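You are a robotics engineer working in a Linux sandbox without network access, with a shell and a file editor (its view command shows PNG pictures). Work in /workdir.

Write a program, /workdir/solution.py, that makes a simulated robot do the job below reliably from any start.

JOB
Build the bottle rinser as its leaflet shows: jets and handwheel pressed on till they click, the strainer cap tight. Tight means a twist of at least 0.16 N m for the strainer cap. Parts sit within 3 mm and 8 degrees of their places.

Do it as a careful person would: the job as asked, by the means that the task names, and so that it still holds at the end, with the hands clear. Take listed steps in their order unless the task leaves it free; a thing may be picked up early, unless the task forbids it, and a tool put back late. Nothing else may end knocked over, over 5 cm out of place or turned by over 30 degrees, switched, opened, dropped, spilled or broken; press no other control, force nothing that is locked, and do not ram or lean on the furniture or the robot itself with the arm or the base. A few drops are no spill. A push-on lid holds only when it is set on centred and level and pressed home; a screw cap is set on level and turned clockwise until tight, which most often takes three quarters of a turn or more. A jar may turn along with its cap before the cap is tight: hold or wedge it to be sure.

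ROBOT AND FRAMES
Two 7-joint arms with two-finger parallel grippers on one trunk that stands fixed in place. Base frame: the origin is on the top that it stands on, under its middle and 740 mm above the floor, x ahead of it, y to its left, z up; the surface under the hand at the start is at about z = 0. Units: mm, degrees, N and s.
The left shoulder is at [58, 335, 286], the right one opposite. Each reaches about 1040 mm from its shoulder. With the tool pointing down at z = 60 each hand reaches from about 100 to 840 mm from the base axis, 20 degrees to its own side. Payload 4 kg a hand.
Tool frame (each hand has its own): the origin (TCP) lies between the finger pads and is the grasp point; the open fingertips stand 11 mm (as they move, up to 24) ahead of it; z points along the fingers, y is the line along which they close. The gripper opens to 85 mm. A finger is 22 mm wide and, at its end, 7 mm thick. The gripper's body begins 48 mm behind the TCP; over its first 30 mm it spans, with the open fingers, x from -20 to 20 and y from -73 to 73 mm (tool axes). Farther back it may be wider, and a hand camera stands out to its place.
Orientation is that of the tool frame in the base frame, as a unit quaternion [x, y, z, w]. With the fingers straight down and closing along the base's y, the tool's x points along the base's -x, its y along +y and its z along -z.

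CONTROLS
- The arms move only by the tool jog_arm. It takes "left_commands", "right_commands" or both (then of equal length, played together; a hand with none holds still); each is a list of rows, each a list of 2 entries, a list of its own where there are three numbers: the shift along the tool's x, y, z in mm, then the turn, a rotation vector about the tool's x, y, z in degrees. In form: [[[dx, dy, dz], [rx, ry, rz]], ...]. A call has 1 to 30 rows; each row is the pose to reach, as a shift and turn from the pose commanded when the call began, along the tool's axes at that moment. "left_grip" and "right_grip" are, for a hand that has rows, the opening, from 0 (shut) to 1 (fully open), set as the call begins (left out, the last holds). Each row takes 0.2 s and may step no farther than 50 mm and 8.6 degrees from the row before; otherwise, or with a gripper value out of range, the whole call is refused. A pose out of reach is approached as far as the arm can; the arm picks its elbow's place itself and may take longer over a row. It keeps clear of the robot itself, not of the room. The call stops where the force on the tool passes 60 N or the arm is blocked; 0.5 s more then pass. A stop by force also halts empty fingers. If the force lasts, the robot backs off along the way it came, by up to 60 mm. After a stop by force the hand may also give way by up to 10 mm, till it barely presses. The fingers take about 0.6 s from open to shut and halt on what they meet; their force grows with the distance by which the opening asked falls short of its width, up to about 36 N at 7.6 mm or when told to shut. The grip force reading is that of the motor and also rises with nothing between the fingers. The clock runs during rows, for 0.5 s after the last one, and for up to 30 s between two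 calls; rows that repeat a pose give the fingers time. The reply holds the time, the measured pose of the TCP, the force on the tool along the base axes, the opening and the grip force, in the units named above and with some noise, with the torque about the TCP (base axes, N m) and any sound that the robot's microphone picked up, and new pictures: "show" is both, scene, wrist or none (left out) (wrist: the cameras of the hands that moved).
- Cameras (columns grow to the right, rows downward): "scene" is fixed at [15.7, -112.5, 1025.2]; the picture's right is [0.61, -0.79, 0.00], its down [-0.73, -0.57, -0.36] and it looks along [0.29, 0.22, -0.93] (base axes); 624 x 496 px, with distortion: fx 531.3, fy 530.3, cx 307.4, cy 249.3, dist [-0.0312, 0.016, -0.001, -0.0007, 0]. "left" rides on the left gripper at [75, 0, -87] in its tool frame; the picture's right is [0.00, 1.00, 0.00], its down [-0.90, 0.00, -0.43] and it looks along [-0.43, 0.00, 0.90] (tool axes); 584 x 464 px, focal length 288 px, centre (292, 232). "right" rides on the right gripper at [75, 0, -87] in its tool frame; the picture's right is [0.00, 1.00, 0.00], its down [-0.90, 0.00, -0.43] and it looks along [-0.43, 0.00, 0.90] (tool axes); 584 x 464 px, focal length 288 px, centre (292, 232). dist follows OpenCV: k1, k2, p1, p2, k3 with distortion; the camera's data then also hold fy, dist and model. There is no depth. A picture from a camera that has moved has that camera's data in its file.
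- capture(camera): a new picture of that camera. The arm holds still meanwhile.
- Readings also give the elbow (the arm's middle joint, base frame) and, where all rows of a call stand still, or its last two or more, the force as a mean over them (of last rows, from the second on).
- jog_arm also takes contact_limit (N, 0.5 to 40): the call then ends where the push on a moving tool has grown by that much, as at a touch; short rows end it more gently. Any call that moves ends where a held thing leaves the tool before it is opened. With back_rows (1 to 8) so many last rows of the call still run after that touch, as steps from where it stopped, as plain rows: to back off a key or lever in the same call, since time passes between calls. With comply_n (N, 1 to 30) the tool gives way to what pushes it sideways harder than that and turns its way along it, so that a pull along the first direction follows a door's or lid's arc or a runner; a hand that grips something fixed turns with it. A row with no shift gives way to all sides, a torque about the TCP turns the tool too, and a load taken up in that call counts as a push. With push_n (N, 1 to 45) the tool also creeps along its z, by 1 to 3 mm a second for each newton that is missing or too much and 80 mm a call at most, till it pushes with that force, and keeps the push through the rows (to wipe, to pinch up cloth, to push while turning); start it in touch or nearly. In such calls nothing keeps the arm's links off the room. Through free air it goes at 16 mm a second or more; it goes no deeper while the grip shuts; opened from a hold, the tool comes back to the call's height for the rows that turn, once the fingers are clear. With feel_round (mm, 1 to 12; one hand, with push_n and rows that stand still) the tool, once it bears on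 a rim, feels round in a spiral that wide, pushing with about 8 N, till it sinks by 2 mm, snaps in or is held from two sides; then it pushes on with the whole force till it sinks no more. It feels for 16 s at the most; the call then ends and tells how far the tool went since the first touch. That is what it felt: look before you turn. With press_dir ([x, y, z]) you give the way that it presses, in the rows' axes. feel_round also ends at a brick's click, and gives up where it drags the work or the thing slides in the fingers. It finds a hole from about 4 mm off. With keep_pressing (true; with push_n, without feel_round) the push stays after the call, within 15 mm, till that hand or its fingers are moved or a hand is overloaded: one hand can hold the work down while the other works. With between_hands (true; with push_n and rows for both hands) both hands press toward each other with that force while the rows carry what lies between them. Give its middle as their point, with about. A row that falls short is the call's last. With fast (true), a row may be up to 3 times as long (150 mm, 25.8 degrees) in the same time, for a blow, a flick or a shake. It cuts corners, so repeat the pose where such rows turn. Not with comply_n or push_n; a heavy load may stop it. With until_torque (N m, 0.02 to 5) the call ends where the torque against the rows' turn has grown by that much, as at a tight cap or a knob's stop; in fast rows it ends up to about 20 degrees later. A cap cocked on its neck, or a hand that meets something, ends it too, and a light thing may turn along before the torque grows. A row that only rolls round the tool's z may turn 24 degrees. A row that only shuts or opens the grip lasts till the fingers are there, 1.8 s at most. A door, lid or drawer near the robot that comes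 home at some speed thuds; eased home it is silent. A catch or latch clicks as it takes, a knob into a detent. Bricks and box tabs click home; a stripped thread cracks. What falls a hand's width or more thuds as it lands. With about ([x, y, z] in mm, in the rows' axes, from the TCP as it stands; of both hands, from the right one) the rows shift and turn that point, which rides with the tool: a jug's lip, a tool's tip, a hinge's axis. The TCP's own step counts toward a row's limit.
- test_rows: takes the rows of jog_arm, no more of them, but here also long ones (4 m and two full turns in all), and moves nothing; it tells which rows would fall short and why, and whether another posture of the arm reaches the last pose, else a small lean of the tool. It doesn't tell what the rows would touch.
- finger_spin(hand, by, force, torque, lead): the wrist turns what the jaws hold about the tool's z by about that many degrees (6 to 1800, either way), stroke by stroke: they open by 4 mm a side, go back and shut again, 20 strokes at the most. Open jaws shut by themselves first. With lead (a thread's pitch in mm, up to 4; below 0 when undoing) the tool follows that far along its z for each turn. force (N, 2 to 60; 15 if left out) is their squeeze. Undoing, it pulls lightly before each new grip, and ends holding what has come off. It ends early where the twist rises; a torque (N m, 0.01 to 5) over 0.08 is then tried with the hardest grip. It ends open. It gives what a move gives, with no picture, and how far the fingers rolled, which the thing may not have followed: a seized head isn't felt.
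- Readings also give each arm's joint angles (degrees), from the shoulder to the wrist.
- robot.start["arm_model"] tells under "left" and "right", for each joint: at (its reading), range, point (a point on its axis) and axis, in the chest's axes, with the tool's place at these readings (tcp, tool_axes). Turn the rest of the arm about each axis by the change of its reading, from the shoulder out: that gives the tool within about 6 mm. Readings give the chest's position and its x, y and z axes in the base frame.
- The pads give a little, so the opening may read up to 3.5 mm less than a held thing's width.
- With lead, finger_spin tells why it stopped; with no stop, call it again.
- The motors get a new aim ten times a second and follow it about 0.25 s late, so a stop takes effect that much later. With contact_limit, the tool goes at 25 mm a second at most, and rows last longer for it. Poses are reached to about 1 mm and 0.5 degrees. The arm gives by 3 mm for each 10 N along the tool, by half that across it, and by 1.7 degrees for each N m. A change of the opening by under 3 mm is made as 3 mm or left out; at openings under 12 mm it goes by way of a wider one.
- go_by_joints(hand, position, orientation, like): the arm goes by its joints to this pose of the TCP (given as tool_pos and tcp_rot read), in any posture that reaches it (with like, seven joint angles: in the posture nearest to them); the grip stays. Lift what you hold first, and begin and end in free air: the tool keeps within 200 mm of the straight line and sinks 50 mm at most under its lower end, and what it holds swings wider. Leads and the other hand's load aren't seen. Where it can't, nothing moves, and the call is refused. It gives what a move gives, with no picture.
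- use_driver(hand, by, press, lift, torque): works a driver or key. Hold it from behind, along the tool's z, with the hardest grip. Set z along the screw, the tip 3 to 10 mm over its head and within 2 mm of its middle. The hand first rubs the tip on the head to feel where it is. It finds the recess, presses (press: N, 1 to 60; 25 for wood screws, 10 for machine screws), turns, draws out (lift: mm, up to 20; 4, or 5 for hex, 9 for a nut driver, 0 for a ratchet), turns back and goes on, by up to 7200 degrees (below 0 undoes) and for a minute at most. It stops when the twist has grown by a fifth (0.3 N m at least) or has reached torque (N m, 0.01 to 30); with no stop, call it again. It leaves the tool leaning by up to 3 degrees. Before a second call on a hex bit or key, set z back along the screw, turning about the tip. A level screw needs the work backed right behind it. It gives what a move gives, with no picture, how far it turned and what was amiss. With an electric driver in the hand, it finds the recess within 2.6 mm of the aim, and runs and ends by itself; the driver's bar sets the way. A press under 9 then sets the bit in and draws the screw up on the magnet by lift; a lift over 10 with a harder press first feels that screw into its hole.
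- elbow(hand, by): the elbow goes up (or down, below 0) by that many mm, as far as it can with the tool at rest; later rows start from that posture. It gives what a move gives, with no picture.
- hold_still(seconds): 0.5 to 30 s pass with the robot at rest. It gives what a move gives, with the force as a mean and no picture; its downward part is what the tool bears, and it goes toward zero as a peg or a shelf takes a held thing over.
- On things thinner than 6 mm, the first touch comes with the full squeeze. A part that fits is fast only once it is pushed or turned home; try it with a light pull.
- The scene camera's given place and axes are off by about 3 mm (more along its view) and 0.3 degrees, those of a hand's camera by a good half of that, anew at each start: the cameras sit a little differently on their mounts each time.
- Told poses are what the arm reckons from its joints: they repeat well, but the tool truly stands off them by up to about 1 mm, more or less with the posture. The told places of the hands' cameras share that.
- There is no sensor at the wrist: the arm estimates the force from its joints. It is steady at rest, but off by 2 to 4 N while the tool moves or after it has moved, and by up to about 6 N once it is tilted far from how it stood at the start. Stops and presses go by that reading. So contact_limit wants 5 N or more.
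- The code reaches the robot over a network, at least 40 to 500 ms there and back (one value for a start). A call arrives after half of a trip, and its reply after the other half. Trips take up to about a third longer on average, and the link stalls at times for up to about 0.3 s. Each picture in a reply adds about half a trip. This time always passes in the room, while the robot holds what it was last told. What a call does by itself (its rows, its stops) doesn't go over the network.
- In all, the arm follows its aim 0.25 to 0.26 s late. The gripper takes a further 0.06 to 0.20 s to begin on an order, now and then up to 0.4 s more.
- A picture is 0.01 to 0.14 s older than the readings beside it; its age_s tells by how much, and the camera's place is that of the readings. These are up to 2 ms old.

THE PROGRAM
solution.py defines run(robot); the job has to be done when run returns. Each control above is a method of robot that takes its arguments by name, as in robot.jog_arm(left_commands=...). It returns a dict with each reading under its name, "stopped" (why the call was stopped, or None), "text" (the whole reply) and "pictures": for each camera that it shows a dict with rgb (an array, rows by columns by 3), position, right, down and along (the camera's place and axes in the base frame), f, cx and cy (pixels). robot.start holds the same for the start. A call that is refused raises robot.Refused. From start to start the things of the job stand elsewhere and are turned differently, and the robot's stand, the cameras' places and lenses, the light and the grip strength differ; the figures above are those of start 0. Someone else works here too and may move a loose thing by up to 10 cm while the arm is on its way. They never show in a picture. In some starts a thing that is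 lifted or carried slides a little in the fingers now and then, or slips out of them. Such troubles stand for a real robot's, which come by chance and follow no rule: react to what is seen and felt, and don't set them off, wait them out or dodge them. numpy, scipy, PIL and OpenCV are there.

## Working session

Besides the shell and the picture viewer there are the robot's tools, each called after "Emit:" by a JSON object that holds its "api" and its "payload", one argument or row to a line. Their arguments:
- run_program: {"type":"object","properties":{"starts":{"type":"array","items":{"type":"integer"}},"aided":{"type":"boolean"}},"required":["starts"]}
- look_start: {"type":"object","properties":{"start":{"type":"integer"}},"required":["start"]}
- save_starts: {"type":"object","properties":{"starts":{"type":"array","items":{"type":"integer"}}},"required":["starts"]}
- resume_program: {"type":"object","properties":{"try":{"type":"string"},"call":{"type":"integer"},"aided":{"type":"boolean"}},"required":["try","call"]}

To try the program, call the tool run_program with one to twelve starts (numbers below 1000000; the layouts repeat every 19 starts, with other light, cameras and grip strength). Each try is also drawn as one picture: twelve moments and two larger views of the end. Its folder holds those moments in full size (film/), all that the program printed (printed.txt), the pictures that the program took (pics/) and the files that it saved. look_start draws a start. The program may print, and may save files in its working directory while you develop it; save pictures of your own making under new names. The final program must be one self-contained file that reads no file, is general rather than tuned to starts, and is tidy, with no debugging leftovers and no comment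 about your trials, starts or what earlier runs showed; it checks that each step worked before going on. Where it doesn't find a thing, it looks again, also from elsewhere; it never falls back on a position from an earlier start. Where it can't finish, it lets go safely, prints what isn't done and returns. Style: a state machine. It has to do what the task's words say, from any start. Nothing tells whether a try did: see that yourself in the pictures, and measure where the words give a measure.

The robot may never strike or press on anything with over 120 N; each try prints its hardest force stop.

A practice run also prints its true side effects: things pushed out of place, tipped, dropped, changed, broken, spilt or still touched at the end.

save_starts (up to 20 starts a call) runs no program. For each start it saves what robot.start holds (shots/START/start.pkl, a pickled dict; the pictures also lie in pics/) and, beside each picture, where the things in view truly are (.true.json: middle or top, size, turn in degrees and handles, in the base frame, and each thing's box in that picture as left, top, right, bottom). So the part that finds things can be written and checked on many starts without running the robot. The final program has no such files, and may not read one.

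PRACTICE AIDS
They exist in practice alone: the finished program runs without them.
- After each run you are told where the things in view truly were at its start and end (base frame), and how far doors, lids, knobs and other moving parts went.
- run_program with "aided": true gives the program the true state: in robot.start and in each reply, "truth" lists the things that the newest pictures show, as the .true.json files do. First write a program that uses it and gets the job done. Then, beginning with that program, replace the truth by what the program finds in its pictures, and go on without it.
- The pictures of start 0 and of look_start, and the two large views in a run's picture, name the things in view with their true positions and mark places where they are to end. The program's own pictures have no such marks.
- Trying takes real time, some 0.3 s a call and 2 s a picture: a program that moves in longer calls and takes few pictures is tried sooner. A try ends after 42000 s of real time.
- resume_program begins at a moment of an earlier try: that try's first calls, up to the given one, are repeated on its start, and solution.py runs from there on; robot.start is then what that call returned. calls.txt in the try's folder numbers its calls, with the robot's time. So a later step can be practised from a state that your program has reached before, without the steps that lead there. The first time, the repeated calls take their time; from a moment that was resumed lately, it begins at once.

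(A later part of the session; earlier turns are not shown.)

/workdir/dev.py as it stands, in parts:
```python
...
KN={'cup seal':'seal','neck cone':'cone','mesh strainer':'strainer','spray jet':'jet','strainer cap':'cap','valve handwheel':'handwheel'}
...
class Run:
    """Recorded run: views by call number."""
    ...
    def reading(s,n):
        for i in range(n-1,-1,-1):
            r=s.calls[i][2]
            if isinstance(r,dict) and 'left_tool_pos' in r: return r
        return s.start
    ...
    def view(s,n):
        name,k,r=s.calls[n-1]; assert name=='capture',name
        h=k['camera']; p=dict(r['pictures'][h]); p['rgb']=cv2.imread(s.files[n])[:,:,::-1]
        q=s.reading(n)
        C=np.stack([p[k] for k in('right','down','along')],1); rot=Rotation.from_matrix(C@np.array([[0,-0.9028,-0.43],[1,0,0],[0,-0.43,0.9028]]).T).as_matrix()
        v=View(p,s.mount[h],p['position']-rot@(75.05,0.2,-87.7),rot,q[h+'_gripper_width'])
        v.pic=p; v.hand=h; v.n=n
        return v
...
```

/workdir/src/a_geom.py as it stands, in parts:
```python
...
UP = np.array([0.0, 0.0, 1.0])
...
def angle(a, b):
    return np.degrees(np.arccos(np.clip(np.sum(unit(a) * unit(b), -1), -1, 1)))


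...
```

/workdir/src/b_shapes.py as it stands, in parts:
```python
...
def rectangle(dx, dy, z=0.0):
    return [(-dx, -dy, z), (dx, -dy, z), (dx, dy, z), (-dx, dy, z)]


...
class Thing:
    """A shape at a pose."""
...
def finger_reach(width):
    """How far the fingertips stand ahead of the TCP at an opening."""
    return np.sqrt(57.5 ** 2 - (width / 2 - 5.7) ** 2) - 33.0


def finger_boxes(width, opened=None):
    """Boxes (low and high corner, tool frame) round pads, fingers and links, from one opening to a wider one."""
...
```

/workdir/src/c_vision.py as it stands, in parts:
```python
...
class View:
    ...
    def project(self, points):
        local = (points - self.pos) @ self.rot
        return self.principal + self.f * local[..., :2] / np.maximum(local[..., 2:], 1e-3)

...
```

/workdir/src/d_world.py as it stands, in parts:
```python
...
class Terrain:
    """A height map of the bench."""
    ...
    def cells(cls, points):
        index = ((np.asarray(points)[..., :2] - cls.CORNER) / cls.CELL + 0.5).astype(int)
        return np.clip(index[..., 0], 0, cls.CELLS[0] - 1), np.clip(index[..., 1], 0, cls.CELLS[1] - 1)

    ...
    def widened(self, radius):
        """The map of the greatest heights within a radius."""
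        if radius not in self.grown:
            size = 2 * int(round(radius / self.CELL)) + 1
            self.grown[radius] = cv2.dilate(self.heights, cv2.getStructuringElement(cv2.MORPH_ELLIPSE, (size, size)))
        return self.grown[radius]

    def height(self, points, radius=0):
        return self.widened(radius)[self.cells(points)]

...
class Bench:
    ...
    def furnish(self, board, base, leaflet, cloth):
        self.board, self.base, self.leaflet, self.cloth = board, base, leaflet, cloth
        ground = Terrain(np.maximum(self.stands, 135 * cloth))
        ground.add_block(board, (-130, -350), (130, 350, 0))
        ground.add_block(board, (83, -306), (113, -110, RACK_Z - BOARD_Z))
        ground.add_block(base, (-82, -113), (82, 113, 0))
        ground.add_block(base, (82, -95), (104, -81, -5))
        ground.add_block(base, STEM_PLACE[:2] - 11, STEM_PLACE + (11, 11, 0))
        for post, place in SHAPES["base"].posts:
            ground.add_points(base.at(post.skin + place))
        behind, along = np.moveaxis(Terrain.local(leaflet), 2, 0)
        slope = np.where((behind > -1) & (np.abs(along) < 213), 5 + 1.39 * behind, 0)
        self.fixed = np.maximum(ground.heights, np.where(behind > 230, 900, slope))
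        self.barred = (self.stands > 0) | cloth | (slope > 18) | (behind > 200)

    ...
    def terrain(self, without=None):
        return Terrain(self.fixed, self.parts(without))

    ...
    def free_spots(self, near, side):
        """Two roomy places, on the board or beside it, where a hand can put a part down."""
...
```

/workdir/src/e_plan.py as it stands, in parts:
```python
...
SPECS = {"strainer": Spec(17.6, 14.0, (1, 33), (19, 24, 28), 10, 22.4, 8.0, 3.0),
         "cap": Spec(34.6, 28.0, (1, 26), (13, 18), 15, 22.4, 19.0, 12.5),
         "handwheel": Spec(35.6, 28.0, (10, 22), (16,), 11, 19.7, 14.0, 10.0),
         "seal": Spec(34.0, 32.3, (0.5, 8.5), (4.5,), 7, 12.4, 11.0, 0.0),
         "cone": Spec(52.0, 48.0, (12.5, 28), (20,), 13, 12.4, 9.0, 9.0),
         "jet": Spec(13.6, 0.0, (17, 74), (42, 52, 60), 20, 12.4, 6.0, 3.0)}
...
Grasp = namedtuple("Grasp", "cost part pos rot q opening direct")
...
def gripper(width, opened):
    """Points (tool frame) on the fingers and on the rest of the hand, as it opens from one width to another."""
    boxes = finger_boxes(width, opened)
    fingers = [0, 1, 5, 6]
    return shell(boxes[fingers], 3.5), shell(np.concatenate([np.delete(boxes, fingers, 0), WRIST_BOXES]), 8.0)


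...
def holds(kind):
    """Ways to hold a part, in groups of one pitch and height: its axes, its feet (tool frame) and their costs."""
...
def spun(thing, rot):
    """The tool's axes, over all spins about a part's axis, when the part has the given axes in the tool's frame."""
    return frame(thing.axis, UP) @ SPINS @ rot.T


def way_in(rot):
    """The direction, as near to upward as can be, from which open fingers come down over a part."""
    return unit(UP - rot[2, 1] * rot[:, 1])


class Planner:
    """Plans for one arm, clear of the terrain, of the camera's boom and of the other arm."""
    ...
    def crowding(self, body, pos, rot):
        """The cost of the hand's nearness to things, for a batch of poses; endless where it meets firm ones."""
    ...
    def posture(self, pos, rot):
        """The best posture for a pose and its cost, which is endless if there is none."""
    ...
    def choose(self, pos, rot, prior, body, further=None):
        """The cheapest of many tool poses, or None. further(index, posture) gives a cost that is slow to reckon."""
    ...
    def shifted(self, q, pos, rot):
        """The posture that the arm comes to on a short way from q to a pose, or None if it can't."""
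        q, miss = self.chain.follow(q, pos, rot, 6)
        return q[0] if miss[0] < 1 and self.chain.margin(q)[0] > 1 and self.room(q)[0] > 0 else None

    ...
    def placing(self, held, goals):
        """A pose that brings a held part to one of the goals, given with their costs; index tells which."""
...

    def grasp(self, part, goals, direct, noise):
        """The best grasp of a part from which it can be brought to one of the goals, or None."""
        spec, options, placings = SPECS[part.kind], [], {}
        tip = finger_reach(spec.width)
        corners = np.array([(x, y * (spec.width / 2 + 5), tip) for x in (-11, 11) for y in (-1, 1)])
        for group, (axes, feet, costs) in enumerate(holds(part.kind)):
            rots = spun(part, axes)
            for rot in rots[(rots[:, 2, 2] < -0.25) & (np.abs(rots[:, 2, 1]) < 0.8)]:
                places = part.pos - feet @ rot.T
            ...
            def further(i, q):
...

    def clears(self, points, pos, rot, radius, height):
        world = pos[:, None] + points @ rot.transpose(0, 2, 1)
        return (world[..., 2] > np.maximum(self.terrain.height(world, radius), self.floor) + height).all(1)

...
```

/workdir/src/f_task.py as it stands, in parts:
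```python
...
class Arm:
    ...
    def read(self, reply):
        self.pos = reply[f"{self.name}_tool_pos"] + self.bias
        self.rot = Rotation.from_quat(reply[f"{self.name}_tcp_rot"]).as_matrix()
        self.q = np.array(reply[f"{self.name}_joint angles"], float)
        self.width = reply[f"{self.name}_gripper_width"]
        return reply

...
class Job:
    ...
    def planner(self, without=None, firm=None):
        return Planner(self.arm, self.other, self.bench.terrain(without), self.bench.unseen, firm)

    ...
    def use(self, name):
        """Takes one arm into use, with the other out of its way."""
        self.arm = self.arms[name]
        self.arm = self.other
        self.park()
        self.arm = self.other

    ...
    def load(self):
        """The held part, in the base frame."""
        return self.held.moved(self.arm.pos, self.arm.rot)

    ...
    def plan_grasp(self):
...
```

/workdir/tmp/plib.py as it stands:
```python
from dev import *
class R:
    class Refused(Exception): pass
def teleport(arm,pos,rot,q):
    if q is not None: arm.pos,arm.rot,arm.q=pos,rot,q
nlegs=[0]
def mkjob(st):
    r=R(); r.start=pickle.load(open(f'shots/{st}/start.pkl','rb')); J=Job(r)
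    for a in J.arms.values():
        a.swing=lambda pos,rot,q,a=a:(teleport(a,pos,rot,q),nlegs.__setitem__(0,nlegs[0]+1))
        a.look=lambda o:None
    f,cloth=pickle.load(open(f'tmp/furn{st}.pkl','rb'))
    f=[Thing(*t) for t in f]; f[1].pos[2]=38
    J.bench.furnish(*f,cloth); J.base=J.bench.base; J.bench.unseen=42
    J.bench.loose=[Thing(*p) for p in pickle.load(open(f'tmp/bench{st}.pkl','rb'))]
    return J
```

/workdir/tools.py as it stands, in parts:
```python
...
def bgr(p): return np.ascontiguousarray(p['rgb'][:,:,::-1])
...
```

```bash
cd /workdir; cat src/a_geom.py devwrap.py dev.py lg mk
```

```text
import enum
import functools
import heapq
import re
from collections import namedtuple

import cv2
import numpy as np
from scipy import ndimage
from scipy.spatial.transform import Rotation

UP = np.array([0.0, 0.0, 1.0])
HANDS = ("left", "right")
SIDE = {"left": 1.0, "right": -1.0}


# ---------------------------------------------------------------- geometry

def unit(v):
    v = np.asarray(v, float)
    return v / np.maximum(np.linalg.norm(v, axis=-1, keepdims=True), 1e-9)


def turn(axis, degrees):
    """Rotation matrices about a unit axis; both arguments may be batches."""
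    vec = np.asarray(axis, float) * np.radians(degrees)[..., None]
    return Rotation.from_rotvec(vec.reshape(-1, 3)).as_matrix().reshape(vec.shape + (3,))


def heading(degrees):
    a = np.radians(degrees)
    return np.stack([np.cos(a), np.sin(a), np.zeros_like(a)], -1)


def angle(a, b):
    return np.degrees(np.arccos(np.clip(np.sum(unit(a) * unit(b), -1), -1, 1)))


def frame(z, hint=(1.0, 0.0, 0.0)):
    """Axes (as columns) with the given z, and x as near to the hint as can be."""
    x = np.asarray(hint, float) - np.dot(hint, z) * z
    if np.linalg.norm(x) < 1e-6:
        x = np.cross(z, (0.3, 0.9, 0.1))
    x = unit(x)
    return np.stack([x, np.cross(z, x), z], 1)


def align(a, b):
    """The least rotation that takes direction a to direction b."""
    axis = np.cross(a, b)
    return turn(unit(axis) if np.linalg.norm(axis) > 1e-9 else frame(a)[:, 0], angle(a, b))


def tool_axes(yaw, pitch=0.0):
    """Fingers down, camera toward the heading yaw; pitch swings the fingers toward the camera's side."""
    return turn(UP, yaw) @ turn((0.0, -1.0, 0.0), pitch) @ np.diag([1.0, -1.0, -1.0])


def wrap(degrees):
    return (degrees + 180.0) % 360.0 - 180.0


def segment_distance(points, a, b):
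    ab = b - a
    t = np.clip(np.sum((points - a) * ab, -1) / np.maximum(np.sum(ab * ab, -1), 1e-9), 0, 1)
    return np.linalg.norm(points - a - t[..., None] * ab, axis=-1)


# ---------------------------------------------------------------- arm kinematics

class Chain:
    """Forward and inverse kinematics of one arm, from the robot's own model of it."""

    SWIVELS = np.arange(-100.0, 101.0, 10.0)
    # The joint at which a link begins, a share of the link's length, and the arm's radius there.
    BALLS = np.array([(1, 0.5, 50), (1, 0.67, 50), (1, 0.83, 55), (1, 1, 60), (3, 0.2, 50), (3, 0.4, 45), (3, 0.6, 45),
                      (3, 0.8, 45), (3, 1, 48), (5, 0.18, 45), (5, 0.36, 42), (5, 0.55, 85), (5, 0.75, 90), (5, 0.95, 55)])
    LINKS = 11

    def __init__(self, model, chest):
        points = np.array(list(model["point"]) + [model["tcp"]], float) + chest
        axes = unit(model["axis"])
        tool = np.array(model["tool_axes"], float).T
        for j, reading in enumerate(model["at"]):
            undo = turn(axes[j], -reading)
            points[j + 1:] = (points[j + 1:] - points[j]) @ undo.T + points[j]
            axes[j + 1:] = axes[j + 1:] @ undo.T
            tool = undo @ tool
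        self.points, self.axes = points, axes
        self.tool = Rotation.from_matrix(tool).as_matrix()
        self.range = np.array(model["range"], float)
        self.signs = np.sign(axes.sum(1))
        self.shoulder = np.array([points[0, 0], points[0, 1], points[1, 2]])
        self.upper, self.fore, self.hand = np.diff(points[[1, 3, 5, 7], 2])

    def forward(self, q):
        """Joint places with the TCP last, joint axes, and tool axes, for a batch of postures."""
        q = np.atleast_2d(q)
        rot = np.tile(np.eye(3), (len(q), 1, 1))
        places, axes = [np.tile(self.points[0], (len(q), 1))], []
        for j in range(7):
            axes.append(rot @ self.axes[j])
            rot = rot @ turn(self.axes[j], q[:, j])
            places.append(places[-1] + rot @ (self.points[j + 1] - self.points[j]))
        return np.stack(places, 1), np.stack(axes, 1), rot @ self.tool

    def follow(self, q, pos, rot, rounds=3):
        """The postures near q that reach the pose, and how far they miss it."""
        q = np.array(np.atleast_2d(q), float)
        for _ in range(rounds):
            places, axes, now = self.forward(q)
            twist = Rotation.from_matrix(rot @ now.transpose(0, 2, 1)).as_rotvec()
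            error = np.concatenate([pos - places[:, 7], 300.0 * twist], 1)
            jac = np.concatenate([np.cross(axes, places[:, 7:] - places[:, :7]), 300.0 * axes], 2)
            gram = jac.transpose(0, 2, 1) @ jac + 25.0 * np.eye(6)
            q += np.degrees(jac @ np.linalg.solve(gram, error[..., None]))[..., 0].clip(-20, 20)
        return q, np.linalg.norm(pos - self.forward(q)[0][:, 7], axis=1)

    def balls(self, q):
        """Balls (x, y, z, radius) round the upper arm, the forearm, the wrist and the gripper."""
        places = self.forward(q)[0]
        link, share, radius = self.BALLS.T
        start, end = places[:, link.astype(int)], places[:, link.astype(int) + 2]
        centres = start + share[:, None] * (end - start)
        return np.dstack([centres, np.broadcast_to(radius, centres.shape[:2])])

    def margin(self, q):
        return np.minimum(q - self.range[:, 0], self.range[:, 1] - q).min(-1)

    def postures(self, pos, rot):
        """Postures within the joints' ranges that reach a pose, over all elbow places and flips."""
        wrist = pos - self.hand * rot[:, 2]
        span = np.linalg.norm(wrist - self.shoulder)
        along = (self.upper ** 2 - self.fore ** 2 + span ** 2) / (2 * span)
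        if abs(along) >= self.upper:
            return np.zeros((0, 7))
        line = (wrist - self.shoulder) / span
        rim = turn(line, self.SWIVELS) @ frame(line, UP)[:, 0]
        elbow = self.shoulder + along * line + np.sqrt(self.upper ** 2 - along ** 2) * rim
        chain, angles = np.eye(3), []
        for direction in (unit(elbow - self.shoulder), unit(wrist - elbow), rot[:, 2]):
            local = (direction[..., None, :] @ chain)[..., 0, :]
            angles += [np.degrees(np.arctan2(local[:, 1], local[:, 0])), angle(local, UP)]
            chain = chain @ turn(UP, angles[-2]) @ turn((0.0, 1.0, 0.0), angles[-1])
        rest = chain.transpose(0, 2, 1) @ rot @ self.tool.T
        q = np.stack(angles + [np.degrees(np.arctan2(rest[:, 1, 0], rest[:, 0, 0]))], 1)
        q = np.concatenate([q, q * (1, -1, 1, 1, 1, 1, 1) + (180, 0, 180, 0, 0, 0, 0)])
        q = np.concatenate([q, q * (1, 1, 1, 1, 1, -1, 1) + (0, 0, 0, 0, 180, 0, 180)])
        q = wrap(q * self.signs)
        q = q[self.margin(q) > -3.0]
        if not len(q):
            return q
        q, miss = self.follow(q, pos, rot)
        return q[(miss < 1.0) & (self.margin(q) > 0.0)]


# ================================================================ DEV WRAPPER (not part of the final program)
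import pickle, time, traceback, sys
_KN={'cup seal':'seal','neck cone':'cone','mesh strainer':'strainer','spray jet':'jet','strainer cap':'cap','valve handwheel':'handwheel'}
np.set_printoptions(precision=1,suppress=True,linewidth=200)
_LOG=[]; _S=dict(n=0,truth=[],t=0,file=None)
def _log(*a):
    line=' '.join(str(x) for x in a); _LOG.append(line)
    if _S['file']: _S['file'].write('%4d %6.1f %s\n'%(_S['n'],_S['t'],line)); _S['file'].flush()
def _err(th):
    tt=[t for t in _S['truth'] if _KN.get(t['name'])==th.kind]
    if not tt: return ''
    t=min(tt,key=lambda t:np.linalg.norm(th.centre-t['centre']))
    return 'err %s tilt %d/%d'%(th.centre-t['centre'],round(angle(th.axis,UP)),t['tilt'])
class _Rec:
    def __init__(s,robot):
        s.robot=robot; s.start=robot.start; s.Refused=robot.Refused; s.calls=[]
    def __getattr__(s,name):
        def call(**k):
            _S['n']+=1
            try: r=getattr(s.robot,name)(**k)
            except s.Refused as e:
                s.calls.append((name,k,'REFUSED '+str(e))); _log('   REFUSED',name,str(e)[:200]); raise
            s.calls.append((name,k,{a:(b if a!='pictures' else {c:{x:y for x,y in p.items() if x!='rgb'} for c,p in b.items()}) for a,b in r.items()}))
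            if r.get('truth') and name=='capture': _S['truth']=r['truth']
            _S['t']=r.get('t',_S['t'])
            if name!='capture':
                h=k.get('hand') or ('left' if 'left_commands' in k else 'right')
                ex=[l[:110] for l in r['text'].split('\n') if not l.startswith(('left_','right_','chest','t:','left joints','right joints','hardest','stops so'))]
                o={a:(round(b,2) if isinstance(b,float) else b) for a,b in k.items() if a not in('hand','like','position','orientation','press_dir') and not a.endswith('commands')}
                _log('     ',name[:3],h[0],o or '',r[h+'_tool_pos'],'F',r[h+'_ft_force'],'w',r[h+'_gripper_width'],ex or '')
            return r
        return call
def _wrap(owner,name,after):
    get=(lambda:owner[name]) if isinstance(owner,dict) else (lambda:getattr(owner,name))
    f=get()
    def g(*a,**k):
        t0=time.process_time(); r=f(*a,**k); after(r,time.process_time()-t0,*a); return r
    if isinstance(owner,dict): owner[name]=g
    else: setattr(owner,name,g)
def _state(name):
    f=getattr(Job,name)
    def g(s):
        _log(name.upper(),s.arm.name,s.step and s.step.kind,s.step and s.step.place)
        _S.setdefault('count',{}); _S['count'][name]=_S['count'].get(name,0)+1
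        if _S.get('hook'): _S['hook'](s,name)
        try: return f(s)
        except Trouble as e:
            _log('!! TROUBLE',e); raise
    setattr(Job,name,g)
for _st in State:
    if _st is not State.DONE: _state(_st.name.lower())
_wrap(Job,'plan_grasp',lambda g,dt,s:_log('   part',s.part.centre,'%.2f'%s.part.score,_err(s.part),'setbacks',s.part.setbacks,'| grasp',g and ('%.1f'%g.cost,g.direct,g.opening,'lean %d'%angle(g.rot[:,2],-UP),str(g.part.seen_from(g.pos,g.rot).pos)),'%.1fs'%dt))
_wrap(globals(),'held_pose',lambda h,dt,old,v,*a:_log('   held',h.pos,'pitch %.1f'%np.degrees(np.arctan2(h.axis[0],-h.axis[2])),'d',h.pos-old.pos,'%.1f'%angle(h.axis,old.axis),'score %.2f'%h.score,_err(h.moved(v.tool_pos,v.tool_rot)),'%.1fs'%dt))
_wrap(globals(),'seated_pose',lambda p,dt,home,*a:_log('   seated',p.pos-home.pos,'tilt %.1f'%angle(p.axis,UP),'score %.2f'%p.score,_err(p),'%.1fs'%dt))
_wrap(Job,'locate_base',lambda ok,dt,s,*a:_log('   base',ok,s.base.pos,'yaw %.2f'%np.degrees(np.arctan2(s.base.rot[1,0],s.base.rot[0,0])),'score %.2f'%s.base.score))
_wrap(Job,'calibrate',lambda v,dt,s:_log('   calibrated',len(v),s.arm.mount[:3],np.degrees(s.arm.mount[3:]).round(2).tolist(),s.base.pos))
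_wrap(Bench,'update',lambda r,dt,b,*a:_log('   update',{k:b.lacking(k) for k in COUNTS if b.lacking(k)},'%.1fs'%dt,*([(p.kind[:4],p.centre.round().astype(int).tolist(),round(p.score,2)) for p in b.loose] if len(a)<2 else [])))
def run(robot):
    rec=_Rec(robot); _S['file']=open('log.txt','w'); t0=time.time()
    try: Job(rec).run()
    except Exception:
        _log(traceback.format_exc()); print(traceback.format_exc()[-900:])
    finally:
        pickle.dump(({k:v for k,v in robot.start.items() if k!='pictures'},rec.calls),open('calls.pkl','wb'))
        print('calls',_S['n'],'t',_S['t'],'real %d cpu %d'%(time.time()-t0,time.process_time()),_S.get('count'))
import pickle,time,glob,json,sys
from tools import *
import os
for f in sorted(glob.glob('/workdir/src/*.py')): exec(compile(open(f).read(),f,'exec'))
np.set_printoptions(precision=2,suppress=True,linewidth=170)
def load(f):
    V,T=pickle.load(open(f,'rb')); M={h:np.zeros(6) for h in HANDS}; out=[]
    for v in V:
        w=View(v['pic'],M[v['hand']],np.array(v['pos']),Rotation.from_quat(v['quat']).as_matrix(),v['w']); w.name=v['name']; w.hand=v['hand']; w.pic=v['pic']; out.append(w)
    return out,T,M
KN={'cup seal':'seal','neck cone':'cone','mesh strainer':'strainer','spray jet':'jet','strainer cap':'cap','valve handwheel':'handwheel'}
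def draw(view,things,box=None,s=4,half=None,margin=2.0,gamma=0.8):
    im=(255*(bgr(view.pic)/255.)**gamma).astype(np.uint8)
    if half:
        c=view.project(things[0].centre); box=(int(c[0])-half,int(c[1])-half,int(c[0])+half,int(c[1])+half)
    if box is None: box=(0,0,im.shape[1],im.shape[0])
    M=np.array([[s,0,-box[0]*s+(s-1)/2],[0,s,-box[1]*s+(s-1)/2]],float)
    im=cv2.warpAffine(im,M,((box[2]-box[0])*s,(box[3]-box[1])*s),flags=cv2.INTER_CUBIC)
    for t in things:
        for u in view.trace(t,margin=margin)[1]:
            p=M@np.r_[u,1]; cv2.circle(im,(int(p[0]*8),int(p[1]*8)),8 if s>1 else 4,(255,0,255) if t.kind!='handwheel' else (0,255,0),-1,cv2.LINE_AA,3)
    return im
def ringfit(pairs,kind,place,r,z,shape,reach=1.5,free=(1,1,1,1)):
    # pairs: (view,thing); returns refined x,y,z,r of one edge circle
    x=np.array([place[0],place[1],place[2]+z,r],float)
    for it in range(5):
        A=[];b=[];w=[]
        for v,t in pairs:
            ring0,sp=Lathe.circle(r,z,1.5)
            vis=shape.visible(ring0,(v.pos-t.pos)@t.rot-place)
            P=t.at(x[:3]+x[3]*sp); k=vis&v.shows(P)
            if k.sum()<4: continue
            P=P[k]; sp=sp[k]; uv=v.project(P)
            n=unit(v.project(P+0.1*np.cross(UP,sp)@t.rot.T)-uv)[:,::-1]*(1,-1)
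            off,cl=v.edges(kind,uv,n,reach)
            J=[np.sum((v.project(P+0.01*d@t.rot.T)-uv)*n,1)*100 for d in (np.eye(3)[0],np.eye(3)[1],UP,sp)]
            A.append(np.stack(J,1)*free); b.append(off); w.append(cl)
        if not A: return None
        A,b,w=map(np.concatenate,(A,b,w)); ww=w/(1+(b/0.8)**2)**2
        x+=np.linalg.solve(A.T*ww@A+np.eye(4)*0.5,A.T*ww@b)
    return x.round(2).tolist(), len(b), round(float(w.mean()),2), round(float(np.median(np.abs(b[w>0.3]))),2)
def calib(V,T):
    c=[t for t in T if t['name']=='rinser base'][0]['centre']
    for h in HANDS:
        b=fit(Thing('base',[c[0]-11,c[1],38],np.eye(3)),[v for v in V if v.hand==h and v.name=='base'],[20,20,3,.05,.05,5],(6,6,4,4,3,3,2,2,2,2),calibrate=True)
    for v in V: v.refresh()
    return b
class Run:
    """Recorded run: views by call number."""
    def __init__(s,name):
        s.dir=glob.glob(f'/workdir/runs/{name}*')[0] if not os.path.isdir(name) else name
        s.start,s.calls=pickle.load(open(s.dir+'/calls.pkl','rb'))
        s.mount={h:np.zeros(6) for h in HANDS}
        files=sorted([f for f in glob.glob(s.dir+'/pics/*.png') if not os.path.basename(f).startswith('000_')],key=lambda f:int(os.path.basename(f).split('_')[0]))
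        s.files=dict(zip([i+1 for i,c in enumerate(s.calls) if c[0]=='capture'],files))
        for l in open(s.dir+'/log.txt'):
            m=re.search(r'^ *(\d+).*calibrated \d+ \[(.*?)\] \[(.*?)\]',l)
            if m:
                h=s.calls[int(m[1])-1][1]['camera']
                s.mount[h][:]=np.r_[np.array(m[2].replace(',',' ').split(),float),np.radians(np.array(m[3].split(','),float))]
    def reading(s,n):
        for i in range(n-1,-1,-1):
            r=s.calls[i][2]
            if isinstance(r,dict) and 'left_tool_pos' in r: return r
        return s.start
    def truth(s,n): return s.calls[n-1][2].get('truth',[])
    def view(s,n):
        name,k,r=s.calls[n-1]; assert name=='capture',name
        h=k['camera']; p=dict(r['pictures'][h]); p['rgb']=cv2.imread(s.files[n])[:,:,::-1]
        q=s.reading(n)
        C=np.stack([p[k] for k in('right','down','along')],1); rot=Rotation.from_matrix(C@np.array([[0,-0.9028,-0.43],[1,0,0],[0,-0.43,0.9028]]).T).as_matrix()
        v=View(p,s.mount[h],p['position']-rot@(75.05,0.2,-87.7),rot,q[h+'_gripper_width'])
        v.pic=p; v.hand=h; v.n=n
        return v
def heldthing(kind,pos,pitch): return Thing(kind,pos,frame(np.array([np.sin(np.radians(pitch)),0,-np.cos(np.radians(pitch))])))
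class Stop(Exception): pass
class Replay:
    class Refused(Exception): pass
    def __init__(s,run,until=10**9): s.run=run; s.start=run.start; s.n=0; s.until=until
    def __getattr__(s,name):
        def call(**k):
            if s.n>=s.until: raise Stop()
            nm,kk,r=s.run.calls[s.n]; s.n+=1
            if nm!=name: print('DIVERGED at',s.n,name,'recorded',nm); raise Stop()
            if isinstance(r,str): raise s.Refused(r)
            r=dict(r)
            if name=='capture':
                h=kk['camera']; r['pictures']={h:dict(r['pictures'][h],rgb=cv2.imread(s.run.files[s.n])[:,:,::-1])}
            return r
        return call
def replay(name,until):
    R=Run(name); J=Job(Replay(R,until))
    try: J.run()
    except Stop: pass
    return J,R
def topview(J,views=(),s=1):
    h=J.bench.terrain().heights
    im=cv2.applyColorMap(np.clip(h*2.5,0,255).astype(np.uint8),cv2.COLORMAP_TURBO)
    im[J.bench.barred]//=2
    return np.ascontiguousarray(im[::-1,::-1][100:500,100:800])
#!/bin/bash
# lg RUN from to : compact log
awk -v a=${2:-0} -v b=${3:-99999} '$1>=a && $1<=b' /workdir/runs/$1*/log.txt | grep -v "^ *[0-9]* *[0-9.]*       go_ [lr]  \[.*w [0-9.]* $" | sed -e "s/'contact_limit': /cl/; s/'[a-z]*_grip': /grip/; s/ (\(left\|right\) hand)//; s/the force on the tool changed by.*/touch/; s/the [a-z]* tool went since the first touch/went/; s/it sank and bears.*/sank/; s/   */ /g; s/^ //" | cut -c1-${W:-190}
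#!/bin/bash
cd /workdir
if [ "$1" = final ]; then cat src/*.py > solution.py; else cat src/*.py devwrap.py > solution.py; fi
python3 -m py_compile solution.py && wc -l solution.py
```

```bash
cd /workdir; cat > tmp/p3.py <<'EOF'
exec(open('tmp/plib.py').read())
J=mkjob(7)
oc=Planner.choose
def ch(s,pos,rot,prior,body,further=None):
    depth[0]+=1
    r=oc(s,pos,rot,prior,body,further)
    depth[0]-=1
    if depth[0]==0:
        c=np.concatenate([s.crowding(body,pos[i:i+100],rot[i:i+100]) for i in range(0,len(pos),100)])
        ok=np.flatnonzero(c<np.inf); ok=ok[np.argsort((c+prior)[ok])]
        print('n',len(pos),'free',len(ok),'best',r and r.cost)
        depth[0]+=1
        for i in ok[:3]:
            q,st=s.posture(pos[i],rot[i]); print('   ',rot[i][:,2],'%.1f %.1f'%(prior[i],c[i]),st,q is not None and further and further(i,q))
        depth[0]-=1
    return r
depth=[0]
for c in ((453,-36,11),):
    J.part=min(J.bench.loose,key=lambda p:np.linalg.norm(p.centre-c)); part=J.part; J.step=J.steps[-1]
    print(part.kind,part.pos,part.axis,part.centre)
    J.use('left' if c[1]>0 else 'right'); print(J.bench.free_spots(J.arm.pos,-1))
    Planner.choose=ch
    g=J.plan_grasp()
    T=J.bench.terrain(part)
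    for y in (-70,-36,0):
        print(y,[int(T.height(np.array([x,y,0.]))) for x in range(430,490,2)])
EOF
time python3 - < tmp/p3.py
```

```text
jet [454.99   4.08  13.67] [-0.06 -1.   -0.06] [452.6  -35.79  11.42]
[array([ 470., -364.,    0.]), array([ 400., -378.,    0.])]
n 1190 free 0 best None
n 1190 free 0 best None
n 1190 free 0 best None
n 1190 free 0 best None
n 1190 free 0 best None
n 1190 free 0 best None
-70 [0, 0, 0, 0, 0, 0, 0, 0, 0, 0, 0, 0, 0, 0, 0, 0, 0, 0, 0, 0, 0, 5, 8, 11, 13, 16, 19, 22, 25, 27]
-36 [0, 0, 0, 0, 0, 0, 0, 0, 0, 0, 0, 0, 0, 0, 0, 0, 0, 0, 0, 0, 0, 6, 8, 11, 14, 17, 19, 22, 25, 28]
0 [0, 0, 0, 0, 0, 0, 0, 0, 0, 0, 0, 0, 0, 0, 0, 0, 0, 0, 0, 0, 3, 6, 9, 12, 14, 17, 20, 23, 25, 28]
real	0m3.090s
user	0m3.208s
sys	0m0.091s
```

```bash
cd /workdir; python3 - <<'EOF'
s=open('src/e_plan.py').read()
a=s.index('    def grasp(self, part, goals, direct, noise):')
b=s.index('    def clears(self, points, pos, rot, radius, height):')
new='''    def grips(self, part, opening, noise):
        """Tool poses at which the fingertips go round a part, each with its cost and with how the part is then held."""
        options, tip = [], finger_reach(SPECS[part.kind].width)
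        corners = np.array([(x, y * (opening / 2 + 7.5), tip) for x in (-11, 11) for y in (-1, 1)])
        for axes, feet, costs in holds(part.kind):
            rots = spun(part, axes)
            for rot in rots[(rots[:, 2, 2] < -0.25) & (np.abs(rots[:, 2, 1]) < 0.8)]:
                places = part.pos - feet @ rot.T
                world = places[:, None] + corners @ rot.T
                free = np.flatnonzero((world[..., 2] > self.firm.height(world)).all(1))
                lean = (angle(rot[:, 2], -UP) / 50) ** 2 + abs(rot[2, 1]) + noise()
                low = world[..., 2].min(1) < self.firm.height(world).max(1) + 1.4
                options += [(places[i], rot, costs[i] + lean, Thing(part.kind, feet[i], axes))
                            for i in free[np.argsort((costs + low)[free])[:3]]]
        return options

    def grasp(self, part, goals, direct, noise):
        """The best grasp of a part from which it can be brought to one of the goals, or None."""
        width, found, placings = SPECS[part.kind].width, [], {}
        for gap, price in ((9.0, 0.0), (5.0, 0.8), (3.0, 2.0)):
            options = self.grips(part, width + 2 * gap, noise)
            if not options:
                continue
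            pos, rot, prior, helds = (np.array(column) for column in zip(*options))
            if found and found[-1].cost < price + prior.min() + 1.5:
                break
            body = gripper(width, width + 2 * gap)

            def further(i, q):
                path = pos[i] + np.array([8.0, 18.0, 30.0, 60.0])[:, None] * way_in(rot[i])
                if self.shifted(q, path[-1], rot[i]) is None:
                    return np.inf
                key = (*np.round(helds[i].axis, 2), *np.round(helds[i].pos / 4))
                if key not in placings:
                    placings[key] = self.placing(helds[i], goals)
                swept = self.crowding(body, path, np.tile(rot[i], (len(path), 1, 1))).max()
                return 0.3 * swept + (placings[key].cost if placings[key] else np.inf)

            best = self.choose(pos, rot, prior + price, body, further)
            if best:
                found.append(Grasp(best.cost, part, best.pos, best.rot, best.q, width + 2 * gap, direct))
        return min(found, key=lambda grasp: grasp.cost, default=None)

'''
open('src/e_plan.py','w').write(s[:a]+new+s[b:])
EOF
cat tmp/p1.py; time python3 - < tmp/p3.py
```

```text
exec(open('tmp/plib.py').read())
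for st in (7,16,1):
    J=mkjob(st)
    while True:
        s=J.choose()
        if s!=State.INSPECT: print(s); break
        t0=time.time(); n=nlegs[0]; a=J.arm
        try:
            J.close_look(J.part.centre); t1=time.time()
            g=J.plan_grasp(); t2=time.time()
            if not g: raise Trouble('nograsp')
            a.width=g.opening; J.hover(g.pos,g.rot,g.q,30,way_in(g.rot)); lift=a.pos[2]-g.pos[2]
            J.held=g.part.seen_from(g.pos,g.rot); a.width=SPECS[J.part.kind].width
            J.bench.loose.remove(J.part)
            teleport(a,a.pos+30*UP,a.rot,J.planner().shifted(a.q,a.pos+30*UP,a.rot))
            r=J.carry() if g.direct else State.SET_DOWN
            if J.part.kind not in('cone','cap','handwheel'): print(a.name[0],J.part.kind,J.part.centre.round(),'tilt %d'%angle(J.part.axis,UP),'cost %.1f'%g.cost,g.direct,'open',g.opening,'lean %d'%angle(g.rot[:,2],-UP),'held',J.held.pos.round(1),'pitch %d'%angle(J.held.axis,-UP),'lift %d'%lift,r.name,'legs',nlegs[0]-n,'t %.1f %.1f %.1f'%(t1-t0,t2-t1,time.time()-t2))
        except Trouble as e:
            print('TROUBLE',J.part.kind,J.part.centre.round(),e)
            if J.part in J.bench.loose: J.bench.loose.remove(J.part)
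        J.held=None; J.step.done=True; J.bench.fitted[J.step]=J.step.seat(J.base,J.step.spec.home)
        teleport(a,a.pos+50*UP,a.rot,J.planner().shifted(a.q,a.pos+50*UP,a.rot))
jet [454.99   4.08  13.67] [-0.06 -1.   -0.06] [452.6  -35.79  11.42]
[array([ 470., -364.,    0.]), array([ 400., -378.,    0.])]
n 104 free 0 best None
n 680 free 0 best None
n 794 free 0 best None
n 104 free 0 best None
n 680 free 0 best None
n 794 free 0 best None
-70 [0, 0, 0, 0, 0, 0, 0, 0, 0, 0, 0, 0, 0, 0, 0, 0, 0, 0, 0, 0, 0, 5, 8, 11, 13, 16, 19, 22, 25, 27]
-36 [0, 0, 0, 0, 0, 0, 0, 0, 0, 0, 0, 0, 0, 0, 0, 0, 0, 0, 0, 0, 0, 6, 8, 11, 14, 17, 19, 22, 25, 28]
0 [0, 0, 0, 0, 0, 0, 0, 0, 0, 0, 0, 0, 0, 0, 0, 0, 0, 0, 0, 0, 3, 6, 9, 12, 14, 17, 20, 23, 25, 28]
real	0m2.612s
user	0m2.777s
sys	0m0.112s
```

```bash
cd /workdir; cat > tmp/p4.py <<'EOF'
exec(open('tmp/plib.py').read())
J=mkjob(7)
print(J.bench.board.pos,J.bench.board.rot[:,0],J.bench.leaflet.pos,J.base.pos)
c=(453,-36,11)
part=min(J.bench.loose,key=lambda p:np.linalg.norm(p.centre-c))
J.use('right')
P=J.planner(part)
T=P.terrain
for y in (-70,-36,0):
    print(y,[int(T.height(np.array([x,y,0.]))) for x in range(380,490,4)])
for gap in (3,):
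    o=P.grips(part,13.6+2*gap,lambda:0)
    body=gripper(13.6,13.6+2*gap)
    res=[]
    for pos,rot,c,h in o:
        r=[]
        for pts,(least,grades) in zip(body,P.MARGINS):
            w=pos+pts@rot.T
            pen=T.widened(grades[0][0])[Terrain.cells(w)]-(w[:,2]-least+2)
            r+=[pen.max(),pts[pen.argmax()]]
        res.append((max(r[0],r[2]),r,rot[:,2],rot[2,1],c))
    res.sort(key=lambda r:r[0])
    for r in res[:12]: print(r)
EOF
python3 - < tmp/p4.py
```

```text
[297.48  48.58  11.99] [ 1.  0. -0.] [471.17 -28.97  -0.  ] [277.84  50.22  38.  ]
-70 [27, 27, 27, 27, 27, 27, 27, 27, 11, 11, 11, 11, 11, 0, 0, 0, 0, 0, 0, 0, 0, 0, 0, 5, 11, 16, 22, 27]
-36 [33, 11, 11, 11, 11, 11, 11, 11, 11, 11, 11, 11, 11, 0, 0, 0, 0, 0, 0, 0, 0, 0, 0, 6, 11, 17, 22, 28]
0 [11, 11, 11, 11, 11, 11, 11, 11, 11, 11, 11, 11, 11, 0, 0, 0, 0, 0, 0, 0, 0, 0, 0, 6, 12, 17, 23, 28]
(np.float64(0.937343678755882), [np.float64(0.937343678755882), array([ -8.  , -23.3 ,  14.99]), np.float64(-8.102135323682042), array([-19.  , -45.8 , -20.51])], array([ 0.18,  0.22, -0.96]), np.float64(0.17337342126978392), np.float64(4.015786630683831))
(np.float64(0.9373436787558855), [np.float64(0.9373436787558855), array([ 8.  , 23.3 , 14.99]), np.float64(-8.102135323682035), array([ 19.  ,  45.8 , -20.51])], array([ 0.18,  0.22, -0.96]), np.float64(-0.17337342126978406), np.float64(3.5157866306838312))
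(np.float64(1.0217507947950093), [np.float64(1.0217507947950093), array([ -8.  , -23.3 ,  14.99]), np.float64(-4.31351880251664), array([-19.  , -45.8 , -20.51])], array([ 0.19,  0.38, -0.9 ]), np.float64(0.17337342126978392), np.float64(3.677028541737146))
(np.float64(1.0217507947950129), [np.float64(1.0217507947950129), array([ 8.  , 23.3 , 14.99]), np.float64(-4.313518802516633), array([ 19.  ,  45.8 , -20.51])], array([ 0.19,  0.38, -0.9 ]), np.float64(-0.17337342126978406), np.float64(3.1770285417371467))
(np.float64(2.323133898138055), [np.float64(2.323133898138055), array([ -1.6 , -23.3 ,  18.49]), np.float64(-12.435631465099384), array([ 19.  ,  45.8 , -20.51])], array([ 0.16, -0.13, -0.98]), np.float64(0.17337342126978394), np.float64(5.683138411249626))
(np.float64(2.323133898138055), [np.float64(2.323133898138055), array([ 1.6 , 23.3 , 18.49]), np.float64(-12.43563146509939), array([-19.  , -45.8 , -20.51])], array([ 0.16, -0.13, -0.98]), np.float64(-0.17337342126978408), np.float64(5.183138411249626))
(np.float64(2.4615091510867), [np.float64(2.4615091510867), array([  1.6 , -23.3 ,  18.49]), np.float64(-12.691131891766723), array([ 19.  ,  45.8 , -20.51])], array([ 0.16, -0.13, -0.98]), np.float64(0.17337342126978394), np.float64(5.836859117195068))
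(np.float64(2.4615091510867035), [np.float64(2.4615091510867035), array([-1.6 , 23.3 , 18.49]), np.float64(-12.69113189176673), array([-19.  , -45.8 , -20.51])], array([ 0.16, -0.13, -0.98]), np.float64(-0.17337342126978408), np.float64(5.336859117195068))
(np.float64(2.5483062297861547), [np.float64(2.5483062297861547), array([ 8.  , 23.3 , 14.99]), np.float64(-13.875549840428732), array([ 20.,  68., -50.])], array([ 0.34,  0.03, -0.94]), np.float64(-0.34147897886546974), np.float64(5.110465234089946))
(np.float64(2.5483062297861583), [np.float64(2.5483062297861583), array([ -8.  , -23.3 ,  14.99]), np.float64(-13.875549840428711), array([-20., -68., -50.])], array([ 0.34,  0.03, -0.94]), np.float64(0.34147897886546974), np.float64(5.610465234089946))
(np.float64(2.56147823655939), [np.float64(2.56147823655939), array([ 8.  , 23.3 , 14.99]), np.float64(-0.0045370800500208475), array([ 15.  ,  31.8 , -13.01])], array([ 0.35,  0.2 , -0.91]), np.float64(-0.3414789788654697), np.float64(4.446409900871499))
(np.float64(2.5614782365593936), [np.float64(2.5614782365593936), array([ -8.  , -23.3 ,  14.99]), np.float64(-0.004537080050010189), array([-15.  , -31.8 , -13.01])], array([ 0.35,  0.2 , -0.91]), np.float64(0.3414789788654697), np.float64(4.946409900871498))
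```

```bash
cd /workdir; sed -i 's/(np.abs(along) < 213), 5 + 1.39 \* behind, 0)/(np.abs(along) < 213), 2 + 1.39 * behind, 0)/; s/(slope > 18) | (behind > 200)/(slope > 15) | (behind > 200)/' src/d_world.py; python3 - < tmp/p3.py; time python3 - < tmp/p1.py; python3 - <<'EOF'
import json,glob
f=sorted(glob.glob('/workdir/shots/7/pics/*scene*.true.json'))[0]
d=json.load(open(f))
for t in (d if isinstance(d,list) else d['things'])[:40]:
    if t['name'] in('spray jet',) or 'leaf' in t['name'] or 'board' in t['name'] or 'mat' in t['name']: print(t)
EOF
```

```text
jet [454.99   4.08  13.67] [-0.06 -1.   -0.06] [452.6  -35.79  11.42]
[array([ 470., -364.,    0.]), array([ 400., -378.,    0.])]
n 206 free 0 best None
n 694 free 0 best None
n 794 free 0 best None
n 206 free 0 best None
n 694 free 0 best None
n 794 free 0 best None
-70 [0, 0, 0, 0, 0, 0, 0, 0, 0, 0, 0, 0, 0, 0, 0, 0, 0, 0, 0, 0, 0, 2, 5, 8, 10, 13, 16, 19, 22, 24]
-36 [0, 0, 0, 0, 0, 0, 0, 0, 0, 0, 0, 0, 0, 0, 0, 0, 0, 0, 0, 0, 0, 3, 5, 8, 11, 14, 16, 19, 22, 25]
0 [0, 0, 0, 0, 0, 0, 0, 0, 0, 0, 0, 0, 0, 0, 0, 0, 0, 0, 0, 0, 0, 3, 6, 9, 11, 14, 17, 20, 22, 25]
r strainer [ 149. -128.    9.] tilt 89 cost 9.9 True open 35.6 lean 13 held [-26.6   0.   27.8] pitch 80 lift 53 INSERT legs 5 t 0.4 17.8 0.5
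l seal [234. 236.  17.] tilt 0 cost 2.8 True open 52.0 lean 20 held [-7.  0. 26.] pitch 19 lift 41 INSERT legs 4 t 0.4 2.1 0.5
r seal [ 291. -133.   17.] tilt 0 cost 1.6 True open 52.0 lean 0 held [-0.   0.  25.5] pitch 0 lift 42 INSERT legs 5 t 0.4 3.1 0.5
l seal [162. 335.  14.] tilt 40 cost 10.3 True open 40.0 lean 38 held [-11.7  -0.   22.5] pitch 70 lift 54 INSERT legs 6 t 0.5 3.0 0.5
l seal [109. 184.   5.] tilt 0 cost 3.1 True open 52.0 lean 29 held [-9.7  0.  25.7] pitch 29 lift 53 INSERT legs 4 t 0.7 2.9 0.4
r jet [ 278. -254.   23.] tilt 97 cost 5.0 True open 31.6 lean 27 held [-45.9  -0.   37.3] pitch 70 lift 42 INSERT legs 6 t 0.4 2.7 0.7
r jet [ 331. -269.   22.] tilt 94 cost 4.7 True open 31.6 lean 54 held [-25.9   0.   56.3] pitch 40 lift 50 INSERT legs 6 t 0.3 3.8 0.8
TROUBLE jet [453. -36.  11.] nograsp
TROUBLE jet [459.  94.  11.] no free way to the pose
State.FINISH
r strainer [ 262. -198.   29.] tilt 0 cost 0.9 True open 35.6 lean 9 held [-4.2  0.  47.3] pitch 9 lift 29 INSERT legs 4 t 0.4 5.1 0.4
l seal [480. 170.  17.] tilt 45 cost 3.2 True open 52.0 lean 15 held [-3.2 -0.  24.9] pitch 30 lift 42 INSERT legs 5 t 0.4 1.6 0.8
l seal [258. 288.  17.] tilt 0 cost 2.5 True open 52.0 lean 30 held [-9.7 -0.  25.7] pitch 29 lift 41 INSERT legs 4 t 0.4 1.8 0.4
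l seal [394. 356.  17.] tilt 0 cost 1.2 True open 52.0 lean 0 held [ 0.  -0.  25.5] pitch 0 lift 37 INSERT legs 4 t 0.3 2.1 0.5
l seal [199. 259.   5.] tilt 0 cost 4.0 True open 52.0 lean 30 held [-9.7  0.  26.5] pitch 29 lift 53 INSERT legs 5 t 0.3 1.0 0.5
r jet [ 329. -206.   22.] tilt 94 cost 4.7 True open 31.6 lean 24 held [-51.9   0.   39.9] pitch 70 lift 42 INSERT legs 6 t 0.4 4.6 0.7
r jet [320. -91.  22.] tilt 92 cost 4.8 True open 31.6 lean 62 held [23.   0.  67.1] pitch 30 lift 42 INSERT legs 8 t 0.4 4.6 0.5
r jet [503. -31.  11.] tilt 96 cost 15.4 True open 19.6 lean 26 held [-39.5  -0.   35.4] pitch 70 lift 53 INSERT legs 6 t 0.3 1.9 0.5
TROUBLE jet [ 384. -308.   10.] no free way to the pose
State.FINISH
r strainer [ 233. -176.   30.] tilt 0 cost 0.9 True open 35.6 lean 9 held [-4.2  0.  45.7] pitch 9 lift 29 INSERT legs 4 t 0.4 3.8 0.4
r seal [ 307. -162.   17.] tilt 0 cost 1.7 True open 52.0 lean 0 held [ 0.   0.  25.5] pitch 0 lift 37 INSERT legs 6 t 0.3 1.3 0.5
l seal [329. 340.  17.] tilt 0 cost 1.7 True open 52.0 lean 9 held [-3.8  0.  26.2] pitch 9 lift 41 INSERT legs 4 t 0.4 1.9 0.4
l seal [262. 280.  17.] tilt 0 cost 2.8 True open 52.0 lean 20 held [-9.  0. 26.] pitch 19 lift 41 INSERT legs 4 t 0.3 3.4 0.4
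l seal [ 75. 185.   4.] tilt 0 cost 4.5 True open 52.0 lean 40 held [-10.4   0.   26. ] pitch 39 lift 53 INSERT legs 5 t 0.7 3.0 0.5
TROUBLE jet [ 275. -297.   23.] no free way to the pose
r jet [407. -37.  23.] tilt 93 cost 5.4 True open 31.6 lean 23 held [-56.4   0.   41.5] pitch 70 lift 41 INSERT legs 6 t 0.3 3.9 0.6
r jet [ 359. -172.   22.] tilt 92 cost 17.7 False open 23.6 lean 10 held [-34.5   0.   23.7] pitch 89 lift 37 SET_DOWN legs 5 t 0.3 1.8 0.2
r jet [ 354. -237.   22.] tilt 93 cost 13.9 True open 19.6 lean 25 held [-41.4   0.   38.8] pitch 70 lift 41 SET_DOWN legs 4 t 0.4 5.6 0.3
State.FINISH
{'name': 'spray jet', 'centre': [452.0, -36.0, 10.0], 'size': [24.0, 24.0, 80.0], 'yaw': -2.0, 'tilt': 95, 'foot_top_z': [-8.0, 27.0], 'box': [416, 229, 449, 265]}
{'name': 'spray jet', 'centre': [459.0, 94.0, 10.0], 'size': [24.0, 24.0, 80.0], 'yaw': -24.0, 'tilt': 95, 'foot_top_z': [-8.0, 27.0], 'box': [369, 180, 401, 211]}
{'name': 'spray jet', 'centre': [277.0, -254.0, 22.0], 'size': [24.0, 24.0, 80.0], 'yaw': -36.0, 'tilt': 95, 'foot_top_z': [7.0, 37.0], 'box': [429, 399, 479, 415]}
{'name': 'spray jet', 'centre': [330.0, -269.0, 22.0], 'size': [24.0, 24.0, 80.0], 'yaw': -94.0, 'tilt': 95, 'foot_top_z': [6.0, 37.0], 'box': [466, 369, 503, 412]}
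{'name': 'rinser leaflet', 'centre': [566.0, -27.0, 133.0], 'size': [420.0, 193.0, 265.0], 'yaw': -90.0, 'tilt': 0, 'foot_top_z': [0.0, 265.0], 'box': [356, 20, 626, 324]}
real	2m57.708s
user	2m55.360s
sys	0m0.171s
```

```bash
cd /workdir; python3 - < tmp/p4.py 2>&1 | sed 's/np.float64//g; s/array//g' | cut -c1-220 | head -10; python3 - <<'EOF'
exec(open('/workdir/tmp/plib.py').read())
import json
for st in range(19):
    d=json.load(open(sorted(glob.glob(f'/workdir/shots/{st}/pics/*scene*.true.json'))[0]))
    d=d if isinstance(d,list) else d['things']
    L=[t for t in d if t['name']=='rinser leaflet']
    foot=L[0]['centre'][0]-95 if L else None
    print(st,foot,L and L[0]['centre'][1],[(t['name'][:3],[int(c) for c in t['centre']],int(t['yaw']),t['tilt']) for t in d if t['name'] in KN and foot and t['centre'][0]>foot-45 ])
EOF
```

```text
[297.48  48.58  11.99] [ 1.  0. -0.] [471.17 -28.97  -0.  ] [277.84  50.22  38.  ]
-70 [27, 27, 27, 27, 27, 27, 27, 27, 11, 11, 11, 11, 11, 0, 0, 0, 0, 0, 0, 0, 0, 0, 0, 2, 8, 13, 19, 24]
-36 [33, 11, 11, 11, 11, 11, 11, 11, 11, 11, 11, 11, 11, 0, 0, 0, 0, 0, 0, 0, 0, 0, 0, 3, 8, 14, 19, 25]
0 [11, 11, 11, 11, 11, 11, 11, 11, 11, 11, 11, 11, 11, 0, 0, 0, 0, 0, 0, 0, 0, 0, 0, 3, 9, 14, 20, 25]
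((0.937343678755882), [(0.937343678755882), ([ -8.  , -23.3 ,  14.99]), (-8.102135323682042), ([-19.  , -45.8 , -20.51])], ([ 0.18,  0.22, -0.96]), (0.17337342126978392), (4.015786630683831))
((0.9373436787558855), [(0.9373436787558855), ([ 8.  , 23.3 , 14.99]), (-8.102135323682035), ([ 19.  ,  45.8 , -20.51])], ([ 0.18,  0.22, -0.96]), (-0.17337342126978406), (3.5157866306838312))
((1.0217507947950093), [(1.0217507947950093), ([ -8.  , -23.3 ,  14.99]), (-4.31351880251664), ([-19.  , -45.8 , -20.51])], ([ 0.19,  0.38, -0.9 ]), (0.17337342126978392), (3.677028541737146))
((1.0217507947950129), [(1.0217507947950129), ([ 8.  , 23.3 , 14.99]), (-4.313518802516633), ([ 19.  ,  45.8 , -20.51])], ([ 0.19,  0.38, -0.9 ]), (-0.17337342126978406), (3.1770285417371467))
((1.5923592194472125), [(1.5923592194472125), ([ 8.  , 23.3 , 18.49]), (1.423551619345531), ([  4., -68., -50.])], ([ 0.  ,  0.06, -1.  ]), (1.2183722820009715e-16), (3.694156496275146))
((1.592359219447216), [(1.592359219447216), ([ -8.  , -23.3 ,  18.49]), (1.4235516193455169), ([ -4.,  68., -50.])], ([ 0.  ,  0.06, -1.  ]), (4.336808689942018e-19), (4.194156496275146))
0 536.0 13.0 [('spr', [514, 29, 10], -159, 95)]
1 465.0 -95.0 [('nec', [424, 287, 26], -93, 0)]
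2 525.0 -73.0 [('spr', [508, -104, 10], -13, 95), ('spr', [508, -191, 10], -111, 95)]
3 527.0 -2.0 [('nec', [489, 266, 21], -35, 31), ('spr', [484, -86, 17], 148, 80)]
4 538.0 -24.0 []
5 483.0 75.0 []
6 527.0 -13.0 [('spr', [500, 83, 10], 21, 95)]
7 471.0 -27.0 [('spr', [452, -36, 10], -2, 95), ('spr', [459, 94, 10], -24, 95)]
8 531.0 10.0 [('spr', [488, -60, 10], -161, 95), ('spr', [497, -204, 10], 9, 95)]
9 532.0 -3.0 [('spr', [494, -69, 16], 47, 83)]
10 474.0 -51.0 [('spr', [433, 2, 17], 14, 79)]
11 519.0 -49.0 [('nec', [493, 285, 20], 163, 25)]
12 532.0 -27.0 [('spr', [507, -197, 10], -11, 95)]
13 527.0 -10.0 [('spr', [485, -61, 16], 24, 106), ('spr', [493, 16, 16], -81, 106)]
14 475.0 -37.0 [('spr', [437, 33, 16], 55, 106)]
15 523.0 0.0 [('nec', [491, 292, 21], 90, 27), ('spr', [505, 112, 10], 25, 95)]
16 None [] []
17 532.0 -101.0 [('spr', [500, -140, 15], 138, 83), ('spr', [519, -312, 10], -154, 95)]
18 None [] []
```

```bash
cd /workdir; cat > tmp/g1.py <<'EOF'
from dev import *
R=Run('011')
ns=[n for n in R.files if 20<R.reading(n)[R.calls[n-1][1]['camera']+'_gripper_width']<60]
n=ns[1]; v=R.view(n); w=R.reading(n)[v.hand+'_gripper_width']; print(n,w)
tip=finger_reach(w)
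ims=[]
for x in (8,11):
    s=10
    Y,Z=np.meshgrid(np.arange(0,60,1/s),np.arange(tip+6,tip-50,-1/s))
    P=v.tool_pos+np.stack([np.full_like(Y,x),Y,Z],-1)@v.tool_rot.T
    uv=v.project(P).astype(np.float32)
    im=cv2.remap((255*(bgr(v.pic)/255.)**0.5).astype(np.uint8),uv[...,0],uv[...,1],cv2.INTER_CUBIC)
    for lo,hi in finger_boxes(w)[:4]:
        cv2.rectangle(im,(int(lo[1]*s),int((tip+6-hi[2])*s)),(int(hi[1]*s),int((tip+6-lo[2])*s)),(0,255,0),1)
    ims.append(im)
cv2.imwrite('tmp/g1.png',np.hstack(ims))
EOF
python3 - < tmp/g1.py
```

```text
76 26.8
```

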